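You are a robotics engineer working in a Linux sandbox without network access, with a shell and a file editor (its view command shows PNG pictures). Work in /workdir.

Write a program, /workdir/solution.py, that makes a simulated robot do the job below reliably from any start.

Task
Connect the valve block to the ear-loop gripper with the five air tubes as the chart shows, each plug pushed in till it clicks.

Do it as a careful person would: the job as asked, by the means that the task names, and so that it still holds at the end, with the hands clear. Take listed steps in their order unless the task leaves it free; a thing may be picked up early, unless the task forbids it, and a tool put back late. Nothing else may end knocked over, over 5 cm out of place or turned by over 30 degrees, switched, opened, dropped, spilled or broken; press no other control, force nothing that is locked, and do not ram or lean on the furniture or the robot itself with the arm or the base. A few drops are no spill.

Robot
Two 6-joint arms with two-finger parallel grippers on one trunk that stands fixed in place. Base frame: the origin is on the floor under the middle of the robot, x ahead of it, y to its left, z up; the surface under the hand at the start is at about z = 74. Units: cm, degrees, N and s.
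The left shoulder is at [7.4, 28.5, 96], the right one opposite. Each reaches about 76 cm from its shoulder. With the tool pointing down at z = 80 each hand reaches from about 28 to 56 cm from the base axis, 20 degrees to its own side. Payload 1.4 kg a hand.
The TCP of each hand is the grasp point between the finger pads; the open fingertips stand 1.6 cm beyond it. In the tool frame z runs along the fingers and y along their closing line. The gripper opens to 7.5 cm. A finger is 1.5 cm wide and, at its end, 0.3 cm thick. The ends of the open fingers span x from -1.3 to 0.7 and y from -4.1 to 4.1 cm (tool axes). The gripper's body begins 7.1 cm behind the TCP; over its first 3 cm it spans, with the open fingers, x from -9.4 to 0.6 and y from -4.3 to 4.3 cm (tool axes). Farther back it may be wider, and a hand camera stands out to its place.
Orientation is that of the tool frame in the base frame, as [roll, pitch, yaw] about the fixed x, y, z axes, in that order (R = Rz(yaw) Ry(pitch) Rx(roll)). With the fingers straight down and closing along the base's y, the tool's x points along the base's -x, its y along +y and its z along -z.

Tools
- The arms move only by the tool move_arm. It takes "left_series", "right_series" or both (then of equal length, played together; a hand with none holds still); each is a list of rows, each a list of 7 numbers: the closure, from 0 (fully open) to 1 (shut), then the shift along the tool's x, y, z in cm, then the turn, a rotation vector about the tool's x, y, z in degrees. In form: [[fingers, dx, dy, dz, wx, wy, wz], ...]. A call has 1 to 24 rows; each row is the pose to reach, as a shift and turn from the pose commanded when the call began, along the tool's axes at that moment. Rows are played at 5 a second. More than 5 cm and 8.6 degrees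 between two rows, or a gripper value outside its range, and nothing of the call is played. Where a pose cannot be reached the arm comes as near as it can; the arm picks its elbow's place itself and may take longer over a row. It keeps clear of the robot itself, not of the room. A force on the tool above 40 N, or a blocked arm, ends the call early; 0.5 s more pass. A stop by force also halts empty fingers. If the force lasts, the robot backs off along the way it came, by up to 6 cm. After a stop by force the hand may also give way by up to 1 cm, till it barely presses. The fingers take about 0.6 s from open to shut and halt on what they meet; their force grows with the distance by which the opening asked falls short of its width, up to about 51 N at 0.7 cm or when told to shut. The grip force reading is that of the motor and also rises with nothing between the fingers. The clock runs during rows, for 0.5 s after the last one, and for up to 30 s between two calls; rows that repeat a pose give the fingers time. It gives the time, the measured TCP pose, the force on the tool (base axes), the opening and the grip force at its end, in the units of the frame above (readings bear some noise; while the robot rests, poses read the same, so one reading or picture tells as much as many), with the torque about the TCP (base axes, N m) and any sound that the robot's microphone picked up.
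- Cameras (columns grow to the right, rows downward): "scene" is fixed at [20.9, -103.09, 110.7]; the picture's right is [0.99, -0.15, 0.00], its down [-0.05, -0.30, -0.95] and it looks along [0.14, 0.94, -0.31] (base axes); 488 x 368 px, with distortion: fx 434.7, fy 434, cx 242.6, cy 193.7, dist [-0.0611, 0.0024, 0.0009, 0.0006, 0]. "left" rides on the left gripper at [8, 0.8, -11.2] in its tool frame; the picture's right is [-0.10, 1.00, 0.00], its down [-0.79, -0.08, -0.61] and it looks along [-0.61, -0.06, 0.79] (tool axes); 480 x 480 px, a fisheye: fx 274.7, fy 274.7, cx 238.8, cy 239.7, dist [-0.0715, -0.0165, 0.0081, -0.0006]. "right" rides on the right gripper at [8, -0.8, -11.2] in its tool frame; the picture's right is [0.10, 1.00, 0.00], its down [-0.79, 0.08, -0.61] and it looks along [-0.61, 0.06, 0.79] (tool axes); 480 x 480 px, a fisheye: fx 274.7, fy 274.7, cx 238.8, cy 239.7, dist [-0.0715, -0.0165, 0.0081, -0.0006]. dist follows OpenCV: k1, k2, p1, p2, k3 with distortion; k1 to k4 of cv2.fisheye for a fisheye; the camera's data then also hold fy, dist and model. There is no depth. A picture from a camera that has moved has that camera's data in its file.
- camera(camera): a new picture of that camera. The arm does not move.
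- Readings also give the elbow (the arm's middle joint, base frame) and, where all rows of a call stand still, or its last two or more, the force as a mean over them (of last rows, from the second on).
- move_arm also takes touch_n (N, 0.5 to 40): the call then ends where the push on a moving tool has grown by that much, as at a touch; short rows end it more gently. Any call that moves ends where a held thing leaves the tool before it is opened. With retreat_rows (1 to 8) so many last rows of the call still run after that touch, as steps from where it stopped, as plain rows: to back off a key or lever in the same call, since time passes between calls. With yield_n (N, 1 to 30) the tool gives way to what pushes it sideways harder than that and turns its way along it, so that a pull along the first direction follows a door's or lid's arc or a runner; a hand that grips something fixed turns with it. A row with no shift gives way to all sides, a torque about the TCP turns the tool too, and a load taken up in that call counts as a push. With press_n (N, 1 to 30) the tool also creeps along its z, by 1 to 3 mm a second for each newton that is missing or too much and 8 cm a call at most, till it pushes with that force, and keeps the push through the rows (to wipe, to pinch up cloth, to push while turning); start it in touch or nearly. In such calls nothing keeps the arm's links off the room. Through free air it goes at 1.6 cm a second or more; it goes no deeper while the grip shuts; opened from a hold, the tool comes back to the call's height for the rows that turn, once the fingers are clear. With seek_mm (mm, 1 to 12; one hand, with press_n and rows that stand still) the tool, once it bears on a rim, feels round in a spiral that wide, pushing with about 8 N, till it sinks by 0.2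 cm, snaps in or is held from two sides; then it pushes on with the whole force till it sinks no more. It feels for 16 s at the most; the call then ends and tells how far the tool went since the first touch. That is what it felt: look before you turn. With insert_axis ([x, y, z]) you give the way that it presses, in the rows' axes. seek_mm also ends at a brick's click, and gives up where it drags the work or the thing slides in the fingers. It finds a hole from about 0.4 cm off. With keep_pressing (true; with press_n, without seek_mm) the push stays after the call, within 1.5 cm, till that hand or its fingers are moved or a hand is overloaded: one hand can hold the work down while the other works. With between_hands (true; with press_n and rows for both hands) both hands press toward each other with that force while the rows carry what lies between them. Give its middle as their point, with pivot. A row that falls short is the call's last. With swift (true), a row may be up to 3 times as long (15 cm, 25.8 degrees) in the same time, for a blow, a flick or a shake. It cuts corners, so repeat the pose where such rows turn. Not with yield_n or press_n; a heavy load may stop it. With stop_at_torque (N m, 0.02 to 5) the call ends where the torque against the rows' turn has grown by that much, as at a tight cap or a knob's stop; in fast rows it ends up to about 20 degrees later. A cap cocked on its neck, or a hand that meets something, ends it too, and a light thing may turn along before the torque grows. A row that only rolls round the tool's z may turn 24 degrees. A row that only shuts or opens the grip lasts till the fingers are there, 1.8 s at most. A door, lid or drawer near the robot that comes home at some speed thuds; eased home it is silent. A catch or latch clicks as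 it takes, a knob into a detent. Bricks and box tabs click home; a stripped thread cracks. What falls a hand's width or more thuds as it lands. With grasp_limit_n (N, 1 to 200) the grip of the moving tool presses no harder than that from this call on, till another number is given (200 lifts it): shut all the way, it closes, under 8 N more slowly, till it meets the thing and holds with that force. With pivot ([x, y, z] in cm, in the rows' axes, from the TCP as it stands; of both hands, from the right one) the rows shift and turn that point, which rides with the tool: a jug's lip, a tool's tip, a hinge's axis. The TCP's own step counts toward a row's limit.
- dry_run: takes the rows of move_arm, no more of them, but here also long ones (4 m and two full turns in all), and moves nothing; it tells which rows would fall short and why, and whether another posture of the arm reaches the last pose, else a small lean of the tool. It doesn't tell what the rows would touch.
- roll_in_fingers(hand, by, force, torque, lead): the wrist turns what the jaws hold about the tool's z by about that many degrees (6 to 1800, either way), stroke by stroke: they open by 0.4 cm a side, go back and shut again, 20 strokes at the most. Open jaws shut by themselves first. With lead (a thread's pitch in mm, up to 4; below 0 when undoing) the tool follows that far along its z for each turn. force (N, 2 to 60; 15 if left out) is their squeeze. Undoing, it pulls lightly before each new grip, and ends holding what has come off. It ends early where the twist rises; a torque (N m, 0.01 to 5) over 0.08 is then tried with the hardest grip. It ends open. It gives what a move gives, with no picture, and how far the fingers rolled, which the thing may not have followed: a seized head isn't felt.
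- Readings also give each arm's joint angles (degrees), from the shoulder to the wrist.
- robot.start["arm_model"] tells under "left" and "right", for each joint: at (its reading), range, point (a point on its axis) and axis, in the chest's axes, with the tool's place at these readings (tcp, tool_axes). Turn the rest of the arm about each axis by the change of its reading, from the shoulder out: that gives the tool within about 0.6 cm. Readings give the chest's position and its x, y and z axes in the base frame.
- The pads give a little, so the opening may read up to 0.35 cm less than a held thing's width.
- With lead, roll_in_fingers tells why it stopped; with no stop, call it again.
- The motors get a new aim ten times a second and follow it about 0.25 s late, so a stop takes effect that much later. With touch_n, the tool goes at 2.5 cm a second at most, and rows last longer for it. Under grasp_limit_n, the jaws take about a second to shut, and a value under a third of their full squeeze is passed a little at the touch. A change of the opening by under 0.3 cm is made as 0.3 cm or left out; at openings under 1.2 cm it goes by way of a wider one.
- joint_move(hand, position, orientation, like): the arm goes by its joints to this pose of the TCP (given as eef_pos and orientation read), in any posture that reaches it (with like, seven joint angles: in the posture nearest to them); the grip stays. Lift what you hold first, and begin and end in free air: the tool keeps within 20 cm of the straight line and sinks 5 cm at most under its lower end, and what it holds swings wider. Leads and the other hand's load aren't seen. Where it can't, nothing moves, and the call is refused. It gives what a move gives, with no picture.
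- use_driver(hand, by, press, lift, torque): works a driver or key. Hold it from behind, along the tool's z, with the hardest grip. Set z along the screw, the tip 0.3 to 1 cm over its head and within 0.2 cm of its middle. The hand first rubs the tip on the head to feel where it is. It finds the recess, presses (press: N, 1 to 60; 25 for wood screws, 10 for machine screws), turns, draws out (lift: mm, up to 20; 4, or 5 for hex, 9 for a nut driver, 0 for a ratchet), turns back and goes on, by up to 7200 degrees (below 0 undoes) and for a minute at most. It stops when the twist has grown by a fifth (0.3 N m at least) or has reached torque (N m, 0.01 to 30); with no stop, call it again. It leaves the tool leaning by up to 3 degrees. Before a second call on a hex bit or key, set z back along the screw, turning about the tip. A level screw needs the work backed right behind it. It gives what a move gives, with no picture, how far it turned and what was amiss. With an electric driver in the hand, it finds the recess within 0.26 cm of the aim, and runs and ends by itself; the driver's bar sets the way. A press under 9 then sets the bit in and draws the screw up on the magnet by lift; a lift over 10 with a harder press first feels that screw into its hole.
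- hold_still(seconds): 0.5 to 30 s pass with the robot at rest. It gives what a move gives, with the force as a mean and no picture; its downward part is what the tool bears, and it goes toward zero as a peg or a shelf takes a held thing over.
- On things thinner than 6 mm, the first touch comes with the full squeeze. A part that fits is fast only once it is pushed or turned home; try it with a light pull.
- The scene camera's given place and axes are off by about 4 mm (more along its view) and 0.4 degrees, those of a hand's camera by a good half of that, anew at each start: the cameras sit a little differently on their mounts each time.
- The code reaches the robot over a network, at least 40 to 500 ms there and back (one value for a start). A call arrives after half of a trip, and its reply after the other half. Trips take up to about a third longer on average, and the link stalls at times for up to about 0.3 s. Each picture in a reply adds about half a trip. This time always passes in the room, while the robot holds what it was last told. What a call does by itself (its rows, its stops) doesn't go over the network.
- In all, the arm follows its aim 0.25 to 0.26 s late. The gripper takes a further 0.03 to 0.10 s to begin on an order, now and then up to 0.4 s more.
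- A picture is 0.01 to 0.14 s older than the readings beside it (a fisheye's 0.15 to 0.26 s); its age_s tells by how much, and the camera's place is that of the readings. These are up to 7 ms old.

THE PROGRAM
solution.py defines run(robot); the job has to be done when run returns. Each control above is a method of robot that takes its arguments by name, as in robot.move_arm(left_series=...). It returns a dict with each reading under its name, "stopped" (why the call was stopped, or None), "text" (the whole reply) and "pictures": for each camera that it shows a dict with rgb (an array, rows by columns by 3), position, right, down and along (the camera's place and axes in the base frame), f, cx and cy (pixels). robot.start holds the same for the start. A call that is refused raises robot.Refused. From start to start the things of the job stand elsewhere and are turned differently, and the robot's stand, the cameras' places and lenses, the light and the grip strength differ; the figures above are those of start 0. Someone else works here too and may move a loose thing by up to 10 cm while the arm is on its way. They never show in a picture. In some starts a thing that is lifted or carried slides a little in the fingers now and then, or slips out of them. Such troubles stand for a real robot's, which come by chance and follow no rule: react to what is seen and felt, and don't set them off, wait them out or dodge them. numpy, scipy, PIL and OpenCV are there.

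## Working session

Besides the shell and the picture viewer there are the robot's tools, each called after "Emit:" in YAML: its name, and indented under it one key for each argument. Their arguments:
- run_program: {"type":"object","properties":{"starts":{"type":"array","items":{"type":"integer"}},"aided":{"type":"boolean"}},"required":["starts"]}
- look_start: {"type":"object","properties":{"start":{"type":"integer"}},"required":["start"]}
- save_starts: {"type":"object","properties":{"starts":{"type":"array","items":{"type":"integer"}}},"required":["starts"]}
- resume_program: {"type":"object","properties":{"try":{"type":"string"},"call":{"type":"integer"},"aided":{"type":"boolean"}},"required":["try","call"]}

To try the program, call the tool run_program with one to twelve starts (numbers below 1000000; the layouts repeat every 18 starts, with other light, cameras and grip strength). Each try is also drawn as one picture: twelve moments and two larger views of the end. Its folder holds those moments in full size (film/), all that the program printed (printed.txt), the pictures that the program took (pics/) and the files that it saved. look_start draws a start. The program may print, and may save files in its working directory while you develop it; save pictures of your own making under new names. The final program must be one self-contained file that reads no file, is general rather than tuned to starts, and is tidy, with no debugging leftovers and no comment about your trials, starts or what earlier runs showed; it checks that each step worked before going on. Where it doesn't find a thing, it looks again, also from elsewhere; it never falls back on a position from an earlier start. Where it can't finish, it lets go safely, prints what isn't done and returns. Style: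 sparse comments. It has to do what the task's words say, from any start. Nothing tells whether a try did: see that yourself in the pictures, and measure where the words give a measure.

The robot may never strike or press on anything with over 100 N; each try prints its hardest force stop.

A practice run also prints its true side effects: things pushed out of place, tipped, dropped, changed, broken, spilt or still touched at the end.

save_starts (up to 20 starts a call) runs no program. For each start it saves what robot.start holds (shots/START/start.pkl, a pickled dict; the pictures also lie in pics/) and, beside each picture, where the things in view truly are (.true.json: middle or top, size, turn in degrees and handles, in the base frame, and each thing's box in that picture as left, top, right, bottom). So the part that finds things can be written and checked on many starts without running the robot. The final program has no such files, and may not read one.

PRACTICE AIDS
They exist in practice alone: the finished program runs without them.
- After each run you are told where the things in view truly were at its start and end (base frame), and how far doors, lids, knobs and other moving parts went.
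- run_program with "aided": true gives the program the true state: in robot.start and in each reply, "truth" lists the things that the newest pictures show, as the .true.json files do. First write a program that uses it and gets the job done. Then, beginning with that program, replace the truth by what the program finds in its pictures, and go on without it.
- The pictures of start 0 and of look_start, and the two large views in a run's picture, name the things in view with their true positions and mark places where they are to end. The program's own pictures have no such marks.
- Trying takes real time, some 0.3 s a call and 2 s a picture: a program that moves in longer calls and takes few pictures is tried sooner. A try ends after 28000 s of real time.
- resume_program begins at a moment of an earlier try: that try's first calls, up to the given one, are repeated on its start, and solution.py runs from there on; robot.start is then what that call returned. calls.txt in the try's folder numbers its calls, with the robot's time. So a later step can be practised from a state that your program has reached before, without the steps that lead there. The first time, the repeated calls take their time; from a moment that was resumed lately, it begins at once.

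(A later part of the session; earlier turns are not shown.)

```bash
cd /workdir && wc -l src/*.py && cat src/a_base.py src/b_view.py
```

```text
  116 src/a_base.py
  151 src/b_view.py
   94 src/c_block.py
  231 src/d_arm.py
   43 src/dbg.py
  526 src/e_job.py
 1161 total
"""Connect the valve block to the ear-loop gripper with the five air tubes.

Units are cm, degrees and N. The left hand serves the valve block, the right hand the gripper's block.
"""
import base64
import itertools
from collections import Counter, namedtuple
from contextlib import suppress
from dataclasses import dataclass, replace

import cv2
import numpy as np
from scipy.optimize import least_squares
from scipy.spatial.transform import Rotation

PORTS = {"valve": ["1", "2", "3", "4", "5"], "gripper": ["LIFT", "TURN", "GRIP", "DRAW", "BLOW"]}
CHART = {"blue": ("1", "TURN"), "red": ("2", "LIFT"), "yellow": ("3", "DRAW"),
         "green": ("4", "BLOW"), "black": ("5", "GRIP")}
COLOURS = ["blue", "red", "yellow", "green", "black"]
CHROMA = np.array([[.14, .28, .57], [.67, .17, .16], [.52, .39, .08], [.18, .52, .30]]) - 1 / 3

UP = np.array([0., 0., 1.])
TABLE = 74.0
LYING = TABLE + 0.7
BLOCK_TOP = TABLE + 4.0
STAND = 17.2
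PITCH, FRONT = 4.2, 3.423
STEM_TIP, STEM = 2.4, 1.4

# A plug is held with the tool tilted along it, so that the hand clears the table at the pick and at the port.
TILT = 35.0
AXIS = np.array([np.cos(np.radians(TILT)), 0, np.sin(np.radians(TILT))])
HELD = np.array([0.07, 0, 1.46])
NARROW, WIDE = 2.7, 3.7
Grasp = namedtuple("Grasp", "swing tilt lean")


class Trouble(Exception):
    """A step did not work; the job goes on from a new survey."""


def unit(v):
    return np.asarray(v, float) / np.linalg.norm(v)


def turn(vector):
    return Rotation.from_rotvec(vector, degrees=True).as_matrix()


def turn_of(R):
    return Rotation.from_matrix(R).as_rotvec(degrees=True)


def align(a, b):
    v = np.cross(a, b)
    return turn(v / (np.linalg.norm(v) + 1e-12) * np.degrees(np.arctan2(np.linalg.norm(v), a @ b)))


def level(heading):
    h = np.radians(heading)
    return np.stack([np.cos(h), np.sin(h), 0 * h], -1)


def tool_turn(heading, tilt=0.0, lean=0.0):
    """Fingers down with the camera towards the heading, tips tilted that way and leaned to its left."""
    return turn(UP * heading) @ turn([lean, 0, 0]) @ turn([0, -tilt, 0]) @ np.diag([1., -1., -1.])


def plane(centre, along, across, half_along, half_across, step):
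    a, b = (np.arange(-round(h / step), round(h / step) + 1) * step for h in (half_along, half_across))
    return centre + a[:, None, None] * np.asarray(along) + b[None, :, None] * np.asarray(across)


def box_points(low, high):
    return np.array(list(itertools.product(*zip(low, high))), float)


def disc(diameter):
    return cv2.getStructuringElement(cv2.MORPH_ELLIPSE, (diameter, diameter))


@dataclass
class Pose:
    p: np.ndarray
    R: np.ndarray

    def at(self, local):
        return np.asarray(local) @ self.R.T + self.p

    def local(self, point):
        return (np.asarray(point) - self.p) @ self.R

    def moved(self, shift):
        return Pose(self.p + shift, self.R)

    @property
    def yaw(self):
        return np.degrees(np.arctan2(self.R[1, 0], self.R[0, 0]))


@dataclass
class Plug:
    colour: str
    p: np.ndarray
    heading: float
    score: float
    view: "View"


def distinct(plugs, rank):
    """These sightings in their order, without the second ones of the same plug."""
    kept = []
    for plug in sorted(plugs, key=rank):
        if all(other.colour != plug.colour or np.linalg.norm(plug.p - other.p) > 4 for other in kept):
            kept.append(plug)
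    return kept
class View:
    """A fisheye picture of a hand's camera, with the camera's and the tool's place."""

    def __init__(self, picture, camera, tool=None, hand=None):
        self.rgb = np.asarray(picture["rgb"], np.float32)
        self.f = np.array([picture["f"], picture.get("fy", picture["f"])])
        self.c = np.array([picture["cx"], picture["cy"]])
        self.k = np.array(picture["dist"])
        self.camera, self.tool, self.hand = camera, tool, hand
        self.grey = self.rgb.mean(2)
        self.brass = self.rgb[..., 0] - self.rgb[..., 2]
        self._tints = None

    def _warp(self, t):
        return 1 + t ** 2 * np.polyval(self.k[::-1], t ** 2)

    def project(self, points):
        X = self.camera.local(points)
        r = np.hypot(X[..., 0], X[..., 1]) + 1e-9
        t = np.minimum(np.arctan2(r, X[..., 2]), 1.6)
        return X[..., :2] * (t * self._warp(t) / r)[..., None] * self.f + self.c

    def rays(self, pixels):
        m = (np.asarray(pixels, float) - self.c) / self.f
        t = r = np.hypot(m[..., 0], m[..., 1]) + 1e-9
        for _ in range(10):
            t = r / self._warp(t)
        return np.concatenate([m * (np.sin(t) / r)[..., None], np.cos(t)[..., None]], -1) @ self.camera.R.T

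    def sample(self, image, points):
        uv = self.project(points).astype(np.float32)
        return cv2.remap(image, uv[..., 0], uv[..., 1], cv2.INTER_LINEAR)

    def open_part(self, boxes=()):
        """Pixels that show neither the hand, the lens's rim nor one of these boxes."""
        mask = np.zeros(self.grey.shape, np.uint8)
        cv2.circle(mask, tuple(int(v) for v in self.c), 268, 1, -1)
        for outline in self.hand:
            cv2.fillPoly(mask, [np.round(outline).astype(np.int32)], 0)
        for pose, low, high in boxes:
            ys = np.linspace(low[1], high[1], 7)
            for y0, y1 in zip(ys, ys[1:]):
                corners = pose.at(box_points([low[0], y0, low[2]], [high[0], y1, high[2]]))
                if self.camera.local(corners)[:, 2].min() > 0:
                    cv2.fillConvexPoly(mask, cv2.convexHull(np.round(self.project(corners)).astype(np.int32)), 0)
        return mask.astype(np.float32)

    def tints(self):
        """How much of each tube colour every pixel has, and last how far it is from the bare table."""
        if self._tints is None:
            bench = plane(np.array([33, self.camera.p[1], TABLE]), [1, 0, 0], [0, 1, 0], 13, 14, 0.5)
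            seen = self.sample(self.rgb, bench)[self.sample(self.open_part(), bench) > 0.9]
            seen = seen[seen[:, 1] >= np.percentile(seen[:, 1], 30)] if len(seen) > 30 else self.rgb[:180].reshape(-1, 3)
            n = self.rgb / np.median(seen, 0)
            light = n.mean(2)
            chroma = (n + 0.02) / (3 * light + 0.06)[..., None] - 1 / 3
            size = np.linalg.norm(CHROMA, axis=1)
            along = chroma @ (CHROMA / size[:, None]).T
            pure = along > 0.9 * np.linalg.norm(chroma, axis=2, keepdims=True)
            tints = np.clip(along / size * 1.25, 0, 1) * pure * (along == along.max(2, keepdims=True))
            tints *= np.clip(n.max(2, keepdims=True) / 0.1 - 1, 0, 1)
            shade = cv2.medianBlur(np.uint8(np.clip(light * 160, 110, 255)), 61) / 160
            black = np.clip((0.75 - light / shade) / 0.35, 0, 1) * np.clip(2 - 4 * tints.max(2), 0, 1)
            odd = np.clip(np.abs(n / shade[..., None] - 1).max(2) * 4, 0, 1)
            self._tints = [np.float32(m) for m in (*tints.transpose(2, 0, 1), black, odd)]
        return self._tints

    def plugs(self, centre, half, boxes, colours=COLOURS):
        """The plugs that lie on the table around this centre, also where another tube lies across them."""
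        step = 0.1
        grid = plane(np.array([*centre[:2], LYING]), [1, 0, 0], [0, 1, 0], *half, step)
        shown = self.open_part(boxes)
        tints = self.sample(np.dstack(self.tints()[:-1]) * shown[..., None], grid)
        found = []
        for colour, threshold in itertools.product(colours, (0.5, 0.92)):
            own = np.uint8(tints[..., COLOURS.index(colour)] > threshold)
            others = np.uint8(np.delete(tints, COLOURS.index(colour), 2).max(2) > 0.5)
            bridged = cv2.morphologyEx(own, cv2.MORPH_CLOSE, disc(9)) & cv2.dilate(others, disc(5))
            count, labels, stats, _ = cv2.connectedComponentsWithStats(cv2.morphologyEx(own | bridged, cv2.MORPH_OPEN, disc(9)))
            found += [self._fit_plug(colour, grid[labels == k].mean(0), shown) for k in range(1, count)
                      if 1.3 < stats[k, 4] * step ** 2 < 8 and stats[k, 2:4].max() * step < 4.4]
        return distinct([plug for plug in found if plug.score > 0.25], lambda plug: -round(plug.score, 1))

    def stretches(self, colour, centre, half, boxes):
        """Places round this centre where the tube runs straight and has room for the fingers."""
        step = 0.15
        grid = plane(np.array([*centre[:2], TABLE + 0.2]), [1, 0, 0], [0, 1, 0], *half, step)
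        shown = self.sample(self.open_part(boxes), grid) > 0.9
        own = shown & (self.sample(self.tints()[COLOURS.index(colour)], grid) > 0.45)
        free = shown & ((self.sample(self.tints()[-1], grid) < 0.9) | cv2.dilate(np.uint8(own), disc(7)).astype(bool))
        room = cv2.distanceTransform(cv2.morphologyEx(np.uint8(free), cv2.MORPH_CLOSE, disc(2)), cv2.DIST_L2, 5) * step
        points, found = grid[own], []
        for p in grid[own & (room > 1.6)]:
            if all(np.linalg.norm(p - other.p) > 1.2 for other in found[-40:]):
                near = points[np.linalg.norm(points - p, axis=1) < 1.8]
                spread, axes = np.linalg.eigh(np.cov(near[:, :2].T, bias=True))
                if spread[0] < 0.22 ** 2 and spread[1] > 0.9 ** 2:
                    found.append(Plug(colour, near.mean(0), np.degrees(np.arctan2(axes[1, 1], axes[0, 1])), 1, self))
        return found

    def in_the_way(self, plug, heading, opening, boxes):
        """The colour and the nearest point of another tube that fingers opened so wide would meet at this plug."""
        grid = plane(np.array([-0.5, 0, -0.45]), [1, 0, 0], [0, 1, 0], 2.5, opening / 2 + 0.5, 0.1)
        s, t = np.abs(grid[..., 0]), np.abs(grid[..., 1])
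        grid = Pose(plug.p, turn(UP * heading)).at(grid)
        zone = (self.sample(self.open_part(boxes), grid) > 0.9) & ((t > 1.0) | ((s > 1.2) & (t > 0.7)))
        hits = {c: grid[zone & (self.sample(tint, grid) > (0.9 if c == "black" else 0.6))]
                for c, tint in zip(COLOURS, self.tints()) if c != plug.colour}
        colour = max(hits, key=lambda c: len(hits[c]))
        print("   foreign", opening, colour, len(hits[colour]))  #D
        return (colour, min(hits[colour], key=lambda p: np.linalg.norm(p - plug.p))) if len(hits[colour]) > 25 else None

    def front_shift(self, colour, centre, along, across, needed=0.4):
        """How far the front of a plug's body is from where a body at this centre would end, along and across."""
        step = 0.05
        tint = self.sample(self.tints()[COLOURS.index(colour)], plane(centre + along, along, across, 2.0, 1.9, step))
        s, t = np.abs(np.mgrid[-10:11, -20:21] * step - [[[0.5]], [[0]]])
        body, rim = (s > 0.52) & (t < 0.72), np.where(s < 0.48, (t > 0.3) & (t < 0.8), t > 0.87)
        match = cv2.matchTemplate(tint, np.float32(body / body.sum() - rim / rim.sum()), cv2.TM_CCORR)
        best = np.argwhere(match > match.max() - 0.02).mean(0)
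        DBG.front = match.max()  #D
        return (best - (np.array(match.shape) - 1) / 2) * step if match.max() > needed else None

    def _fit_plug(self, colour, centre, shown):
        """The stem points away from the nut and the tube; all round there should be bare table."""
        tint, odd = self.tints()[COLOURS.index(colour)] * shown, self.tints()[-1] * shown
        metal = odd * (1 - 0.6 * np.max(self.tints()[:-1], 0))
        headings = np.arange(0, 360, 2.0)
        along, across = level(headings)[:, None], level(headings + 90)[:, None]

        def mean(image, lengths, widths):
            s, t = np.array(list(itertools.product(lengths, widths))).T
            return self.sample(image, centre + s[:, None] * along + t[:, None] * across).mean(1)

        tube = mean(tint, np.arange(-3.1, -2.2, 0.15), [-0.15, 0, 0.15])
        farther = [mean(tint, np.arange(-5, -3.4, 0.3), [side]) for side in np.arange(-0.6, 0.7, 0.2)]
        tube = np.maximum(tube, 0.6 * np.max(farther, 0))
        nut = mean(metal, np.arange(-1.9, -1.2, 0.15), np.arange(-0.45, 0.5, 0.15))
        stem = mean(metal, np.arange(1.25, 2.1, 0.15), [-0.15, 0, 0.15])
        body = mean(tint, [-0.85, -0.7, 0.7, 0.85], [-0.6, -0.45, 0.45, 0.6])
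        flank = mean(tint, [-0.7, -0.35, 0, 0.35, 0.7], [-0.95, 0.95])
        fit = tube + nut + 0.5 * stem + 1.5 * (body - flank)
        fit = np.convolve(np.r_[fit[-2:], fit, fit[:2]], [1, 2, 3, 2, 1], "valid")
        k = fit.argmax()
        core = mean(tint, [-0.5, 0, 0.5], [-0.3, 0, 0.3])[k]
        spill = max(mean(tint, [-0.8, -0.4, 0, 0.4, 0.8], [side])[k] for side in (-1.55, 1.55))
        spill = max(spill, mean(tint, [1.7, 2.0, 2.3], [-0.5, 0, 0.5])[k], 2 * mean(tint, [2.4], [0]).mean())
        bare = (mean(shown - odd, [2.4], [0]).mean() + 0.01) / (mean(shown, [2.4], [0]).mean() + 0.02)
        parts = np.clip([4 * core - 2.6, 1.4 - 2 * spill, 3 * bare, 2 * nut[k], 0.5 + tube[k]], 0, 1)
        DBG.parts = parts  #D
        return Plug(colour, centre, headings[k], parts.prod(), self)
```

```bash
cd /workdir && cat src/c_block.py src/d_arm.py
```

```text
class Block:
    """A row of five ports, found by its brass rings and its lettering.

    Its frame: origin in the middle port, x away from the robot, y to the left.
    """

    STEP = 0.08
    ACROSS = np.array([0., -1., 0.])
    ROWS = {"ring": np.array([-1., 0., 0.]), "top": np.array([-1., 0., 0.]), "front": -UP}

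    def __init__(self, kind):
        self.kind, self.pose = kind, None
        sheet = cv2.imdecode(np.frombuffer(base64.b64decode(LETTERING[kind]), np.uint8), 0).astype(np.float32)
        x, y = np.abs(plane(np.zeros(3), self.ROWS["ring"], self.ACROSS, 1.12, 1.12, self.STEP)[..., :2]).T
        ring = np.float32(np.exp(-((np.maximum(y, 0.5 * y + 0.866 * x) - 0.69) / 0.17) ** 2)).T
        width = sheet.shape[1] // 5 if kind == "gripper" else 27
        self.marks = []
        for k, name in enumerate(PORTS[kind]):
            port, columns = self.port(name), slice(k * width, (k + 1) * width)
            self.marks += [("ring", port, ring), ("top", port + [-1.95, 0, 0], sheet[:23, columns]),
                           ("front", port + [-FRONT, 0, -1.1], sheet[23:46, columns])]
        for k in range(3):
            self.marks.append(("front", np.array([-FRONT, PITCH * (1 - k), -2.85]), sheet[46:, 51 * k:51 * k + 51]))

    def port(self, name):
        return np.array([0, PITCH * (2 - PORTS[self.kind].index(name)), 0])

    def port_of(self, colour):
        return self.port(CHART[colour][self.kind == "gripper"])

    def order(self):
        """From the inner port outwards, so that no tube comes to lie across a port that is still empty."""
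        return sorted(COLOURS, key=lambda colour: self.port_of(colour)[1], reverse=self.kind == "gripper")

    def boxes(self, margin=0.0):
        """The body, the plugs on it, what is mounted behind it and the chart."""
        spans = [([-FRONT, -10.7, -4], [1.8, 10.7, 0]), ([-0.9, -9.3, 0], [0.9, 9.3, 3.5]),
                 ([-0.5, -13.2, -4], [8, 13.2, -3]), ([1.8, -10.7, -4], [8, 10.7, 4]), ([10.5, -14, -4], [36, 14, 22])]
        return [(self.pose, np.array(low) - margin, np.array(high) + margin) for low, high in spans]

    def search(self, view):
        """Look for the lettering of the top face all over the back of the table."""
        best, step = (3.5, None), 2 * self.STEP
        for yaw in range(-24, 25, 3):
            R = turn(UP * yaw)
            grid = plane(np.array([50, view.camera.p[1], BLOCK_TOP]), R @ self.ROWS["top"], R @ self.ACROSS, 16, 30, step)
            images = {"ring": view.sample(view.brass, grid), "top": view.sample(view.grey, grid)}
            votes = 0
            for face, centre, pattern in self.marks:
                if face in images:
                    small = cv2.GaussianBlur(pattern, (0, 0), 1.0)[::2, ::2]
                    match = cv2.dilate(cv2.matchTemplate(images[face], small, cv2.TM_CCOEFF_NORMED), np.ones((3, 5)))
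                    shift = (np.array(small.shape[::-1]) - 1) / 2 + centre[1::-1] / step
                    votes += cv2.warpAffine(np.maximum(match, 0) ** 2, np.c_[np.eye(2), shift], grid.shape[1::-1])
            if votes.max() > best[0]:
                best = votes.max(), Pose(grid[np.unravel_index(votes.argmax(), votes.shape)], R)
        return best[1] and self.locate(view, best[1], 8)

    def locate(self, view, guess, needed=5):
        """The block's pose in this picture, refined from a guess; None where too little of it shows."""
        x = np.zeros(6)

        def pose(x):
            return Pose(guess.p + x[:3], turn(x[3:]) @ guess.R)

        def errors(x):
            return np.r_[(view.project(pose(x).at(points)) - pixels).ravel(), x[:3] / 6, x[3:] / 12]

        for reach, tolerance in ((1.2, 3), (0.64, 1), (0.32, 0.5), (0.24, 0.4)):
            points, pixels = self._match(view, pose(x), reach)
            if len(points) < needed:
                return None
            x = least_squares(errors, x, loss="cauchy", f_scale=tolerance).x
        good = np.hypot(*errors(x)[:-6].reshape(-1, 2).T) < 0.8
        self.quality = (good.sum(), len(good))  #D
        return pose(x) if good.sum() >= needed and np.ptp(points[good, 1]) > 8 else None

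    def _match(self, view, pose, reach):
        points, pixels = [], []
        for face, centre, pattern in self.marks:
            pixel = view.project(pose.at(centre))
            if np.hypot(*(pixel - view.c)) > 255 or pixel.min() < 8 or pixel.max() > 2 * view.c.min() - 8:
                continue
            halves = (np.array(pattern.shape) - 1) / 2 * self.STEP + reach
            grid = pose.at(plane(centre, self.ROWS[face], self.ACROSS, *halves, self.STEP))
            match = cv2.matchTemplate(view.sample(view.brass if face == "ring" else view.grey, grid), pattern,
                                      cv2.TM_CCOEFF_NORMED)
            j, i = np.unravel_index(match.argmax(), match.shape)
            if match[j, i] > (0.4 if face == "ring" else 0.55) and 0 < min(i, j) and max(i, j) < len(match) - 1:
                row, column = (k + (a - c) / (2 * (a - 2 * b + c) - 1e-9) - (len(match) - 1) / 2
                               for k, (a, b, c) in ((j, match[j - 1:j + 2, i]), (i, match[j, i - 1:i + 2])))
                points.append(centre)
                pixels.append(view.project(pose.at(centre + self.STEP * (row * self.ROWS[face] + column * self.ACROSS))))
        return np.array(points), np.array(pixels)
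class Arm:
    """Kinematics, calibration and the commanded pose of one arm.

    Joint vectors are as the motors read them; poses are true ones, that is with the calibrated joint offsets.
    """

    JOINTS = [0, 1, 3, 4, 5, 6]
    STIFFNESS = np.array([67, 67, 67, 8.3, 8.3, 8.3])
    FRICTION = np.array([0.17, 0.72, 0.55, 0.27, 0.35, 0.25])
    FINGERTIPS = np.array([[0.69, -3.96, 1.6], [0.69, 3.96, 1.6]])
    FINGERS = [[(242, 199), (233, 201), (219, 232), (146, 316), (140, 345), (242, 345)],
               [(235, 199), (244, 201), (258, 228), (316, 276), (342, 330), (235, 345)]]

    def __init__(self, robot, side, block):
        self.robot, self.side, self.block = robot, side, block
        self.sign = 1 if side == "left" else -1
        start, model = robot.start, robot.start["arm_model"][side]
        chest = Pose(np.array(start["chest position"]), np.array(start["chest axes"]).T)
        self.zero, self.limits = (np.array(model[key])[self.JOINTS] for key in ("at", "range"))
        self.points = chest.at(np.array(model["point"])[self.JOINTS])
        self.axes = np.array([unit(chest.R @ model["axis"][j]) for j in self.JOINTS])
        self.home = Pose(chest.at(model["tcp"]), Rotation.from_matrix(chest.R @ np.array(model["tool_axes"]).T).as_matrix())
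        self.offset = np.zeros(6)
        self.sag = np.zeros(6)
        self.closure = 0.0
        self.note(start)
        self.aim = self.q
        picture, tool = start["pictures"][side], self.tool()
        axes = Rotation.from_matrix(np.c_[picture["right"], picture["down"], picture["along"]]).as_matrix()
        self.mount = Pose(tool.local(picture["position"]), tool.R.T @ axes)
        self.finger_shift = np.zeros(2)
        self.sightings = []
        self.fits = [0.15]

    def chain(self, q):
        """The tool's pose at these angles, and a point and the axis of each joint."""
        link, points, axes = Pose(np.zeros(3), np.eye(3)), [], []
        for point, R, axis in zip(self.points, turn(self.axes * (q - self.zero)[:, None]), self.axes):
            points.append(link.at(point))
            axes.append(link.R @ axis)
            link = Pose(link.at(point - R @ point), link.R @ R)
        return Pose(link.at(self.home.p), link.R @ self.home.R), np.array(points), np.array(axes)

    def angles(self, pose, q):
        for _ in range(40):
            tool, points, axes = self.chain(q)
            error = np.r_[pose.p - tool.p, np.radians(turn_of(pose.R @ tool.R.T)) * 15]
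            if np.linalg.norm(error) < 0.002:
                return q
            J = np.r_[np.cross(axes, tool.p - points).T, 15 * axes.T]
            step = np.degrees(np.linalg.solve(J.T @ J + 0.3 * np.eye(6), J.T @ error))
            q = q + step * min(1, 25 / np.abs(step).max())
        return None

    def tool(self, q=None):
        return self.chain((self.q if q is None else q) + self.offset)[0]

    def reach(self, pose, margin=1.0):
        """Joint angles for this pose, or None where they come closer than the margin to a limit."""
        bearing = np.degrees(np.arctan2(*(pose.p - self.points[0])[1::-1]))
        q = self.angles(pose, np.array([-bearing, 25, 85, 50, 90, 0]))
        if q is not None:
            q = q - self.offset
            if np.minimum(q - self.limits[:, 0], self.limits[:, 1] - q).min() >= margin:
                return q
        return None

    def need(self, pose):
        q = self.reach(pose)
        if q is None:
            raise Trouble(f"the {self.side} arm does not reach {pose.p.round(1)}")
        return q

    def note(self, reply):
        read = np.array(reply[f"{self.side}_joint angles"])[self.JOINTS]
        pose = Pose(np.array(reply[f"{self.side}_eef_pos"]),
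                    Rotation.from_euler("xyz", reply[f"{self.side}_orientation"], degrees=True).as_matrix())
        q = self.angles(pose, read)
        self.q = read if q is None else q
        self.width = reply[f"{self.side}_grip_width"]

    def open_to(self, width):
        self.closure = float(np.clip(1 - width / 7.5, 0, 1))

    def trail(self, way):
        """How far the joints stay behind their aims when they move this way."""
        return self.sag + self.FRICTION * np.sign(way) * (np.abs(way) > 0.05)

    def lead(self, path):
        return [q + self.trail(q - last) for last, q in zip([self.q] + path, path)]

    def learn_sag(self, way):
        """After a move through free air; a wide gap means that the command is not where it was thought to be."""
        gap = self.aim - self.q - self.trail(way)
        self.aim = self.aim - (gap - np.clip(gap, -0.9, 0.9))
        self.sag = np.clip(self.sag + 0.2 * np.clip(gap, -0.6, 0.6) * (np.abs(way) > 2), -1, 1)

    def run_up(self, pose, back):
        """A last stretch of the way to this pose along which no joint stands still, as a change of angles."""
        q = self.need(pose)
        tool, points, axes = self.chain(q + self.offset)
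        J = np.r_[np.cross(axes, tool.at(HELD) - points).T * np.pi / 180, axes.T]
        ways = [np.linalg.solve(J, np.r_[-back, spin]) for spin in itertools.product((0, -2, 2, -4, 4), repeat=3)]
        ways = [way for way in ways if np.all((q - way > self.limits[:, 0]) & (q - way < self.limits[:, 1]))] or ways[:1]
        return max(ways, key=lambda way: np.minimum(np.abs(way) / [1, 1.6, 2, 2.5, 2.5, 1.5], 1).sum() - 0.02 * np.abs(way).sum())

    def glide(self, pose, way, trail):
        """Aims for a steady approach. Short steps stick and slip; this ends the same way each time."""
        q = self.need(pose)
        return [q - way] * 2 + [q - way * left + trail for left in np.linspace(5 / 6, 0, 6)]

    def pressing(self, force):
        """What to add to the aims so that the soft joints press a held plug straight down with this force."""
        tool, points, axes = self.chain(self.q + self.offset)
        torques = np.cross(axes, tool.at(HELD) - points) @ (-UP * force) / 100
        return np.degrees(torques / self.STIFFNESS)

    def strongest_push(self):
        """Beyond this force the aim would lie in the robot's stand, or so far off that the arm counts as blocked."""
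        here = self.chain(self.q)[0]
        for force in range(12, 30):
            aim = self.chain(self.q + self.pressing(force + 1))[0]
            if aim.at(self.mount.p)[0] < STAND + 2.1 or np.linalg.norm(turn_of(aim.R @ here.R.T)) > 39.5:
                return force
        return 30

    def steps(self, aims, pace):
        """The aims, with as many between them as the row limits ask for."""
        out, last = [], self.aim
        for aim in aims:
            for count in itertools.count(1):
                between = [last + (aim - last) * k / count for k in range(count + 1)]
                poses = [self.chain(q)[0] for q in between]
                if all(np.linalg.norm(b.p - a.p) < 4.5 * pace and np.linalg.norm(turn_of(a.R.T @ b.R)) < 8.2 * pace
                       for a, b in zip(poses, poses[1:])):
                    break
            out += between[1:]
            last = aim
        return out

    def rows(self, aims):
        start = self.chain(self.aim)[0]
        poses = [self.chain(aim)[0] for aim in aims]
        return [[self.closure, *map(float, start.local(pose.p)), *map(float, turn_of(start.R.T @ pose.R))] for pose in poses]

    def view(self, picture, q=None):
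        tool = self.tool(q)
        spread = self.width * np.array([9.5, -0.8])
        hand = [np.array(finger) + way * spread for finger, way in zip(self.FINGERS, (-1, 1))]
        hand.append(np.array([(85., 316.), (400, 316), (400, 480), (85, 480)]))
        hand = [(outline - [239.5, 0]) * [self.sign, 1] + [239.5, 0] + self.finger_shift for outline in hand]
        return View(picture, Pose(tool.at(self.mount.p), tool.R @ self.mount.R), tool, hand)

    def look(self):
        reply = self.robot.camera(camera=self.side)
        DBG.picture(self, reply)  #D
        return self.view(reply["pictures"][self.side])

    def calibrate_mount(self, views):
        """Place the camera by where the open fingertips show; the brightest of several pictures sets them off."""
        light = np.max([view.rgb.max(2) for view in views], 0)
        light = cv2.resize(light, None, fx=4, fy=4, interpolation=cv2.INTER_CUBIC)
        view = views[-1]
        expected = view.project(view.tool.at(self.FINGERTIPS))
        tips = []
        for x, y in np.int32(4 * expected):
            window = light[y - 44:y + 56, x - 40:x + 40]
            _, labels = cv2.connectedComponents(np.uint8(window < np.percentile(window, [8, 80]).mean()))
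            finger = labels == np.bincount(labels[-1], labels[-1] > 0).argmax()
            top = finger.any(1).argmax()
            tips.append([(x - 39.5 + np.nonzero(finger[top:top + 14])[1].mean()) / 4 - 0.5, (y - 44 + top) / 4 - 0.5])
        across = [np.eye(3) - np.outer(ray, ray) for ray in view.rays(tips) @ view.tool.R]
        place = np.linalg.solve(sum(across), sum(A @ tip for A, tip in zip(across, self.FINGERTIPS)))
        print(self.side, "mount", place - self.mount.p)  #D
        if np.linalg.norm(place - self.mount.p) < 1.0:
            self.mount.p = place
            self.finger_shift = np.mean(tips - expected, 0)

    def sight(self, view, block_pose):
        """Remember where the camera stood as seen from the block."""
        self.sightings.append((self.q, Pose(block_pose.local(view.camera.p), block_pose.R.T @ view.camera.R)))

    def calibrate_joints(self):
        """Fit the joint offsets and the level block's place to all sightings."""
        def block_pose(x):
            return Pose(np.array([x[6], x[7], BLOCK_TOP]), turn(UP * x[8]))

        def errors(x):
            out, block = [x[:6] / [0.5, 0.6, 0.6, 3, 3, 3]], block_pose(x)
            for q, camera in self.sightings:
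                tool = self.chain(q + x[:6])[0]
                out += [(tool.at(self.mount.p) - block.at(camera.p)) / 0.2,
                        turn_of(tool.R @ self.mount.R @ (block.R @ camera.R).T) / 0.6]
            return np.concatenate(out)

        fit = least_squares(errors, np.r_[self.offset, self.block.pose.p[:2], self.block.pose.yaw], loss="soft_l1")
        self.offset, self.block.pose = fit.x[:6], block_pose(fit.x)
        print(self.side, "offsets", self.offset, "block", fit.x[6:], "res", np.abs(fit.fun[6:]).reshape(-1, 6).max(0))  #D


class Port:
    """A port as the arm's camera sees it. Offsets count from its mouth, in the block's axes."""

    def __init__(self, arm, colour):
        self.arm, self.place, self.frame = arm, arm.block.port_of(colour), arm.block.pose
        self.view = None
        self.colour = colour  #D

    def measure(self, point):
        """The offset of this point of the tool."""
        view = self.view = self.arm.look()
        block = self.arm.block
        self.frame = block.locate(view, self.frame) or block.locate(view, block.pose) or self.frame
        DBG.port(self, view, point)  #D
        return self.frame.local(view.tool.at(point)) - self.place

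    def pose(self, point, offset, tilt=TILT):
        """The tool's pose, in front of the block, that brings this point of it to this offset."""
        R = self.frame.R @ tool_turn(180, tilt - 90)
        return Pose(self.frame.at(self.place + offset) - R @ point, R)


def hand_points(width):
    """Points on the outside of the hand and its camera, in the tool frame."""
    z = np.arange(1.6, -20, -1.0)
    knots = [-20, -11, -10, -7.1, -5.5, -2.5, 1.6]
    back = np.interp(z, knots, [-8.5, -8.5, -9.4, -9.4, -7, -4.4, -1.0])
    half = np.interp(z, knots, [4, 4, 4.6, 4.4, width / 2 + 2.4, width / 2 + 1.7, width / 2 + 0.3])
    points = [(b + (0.7 - b) * u, h * v, depth) for depth, b, h in zip(z, back, half)
              for u in np.linspace(0, 1, 6) for v in (-1, -0.5, 0, 0.5, 1) if u in (0, 1) or abs(v) == 1]
    return np.array(points + list(itertools.product(np.arange(1.5, 11, 1.5), (-2.6, 0, 2.6), (-14.5, -12, -9.8))))
```

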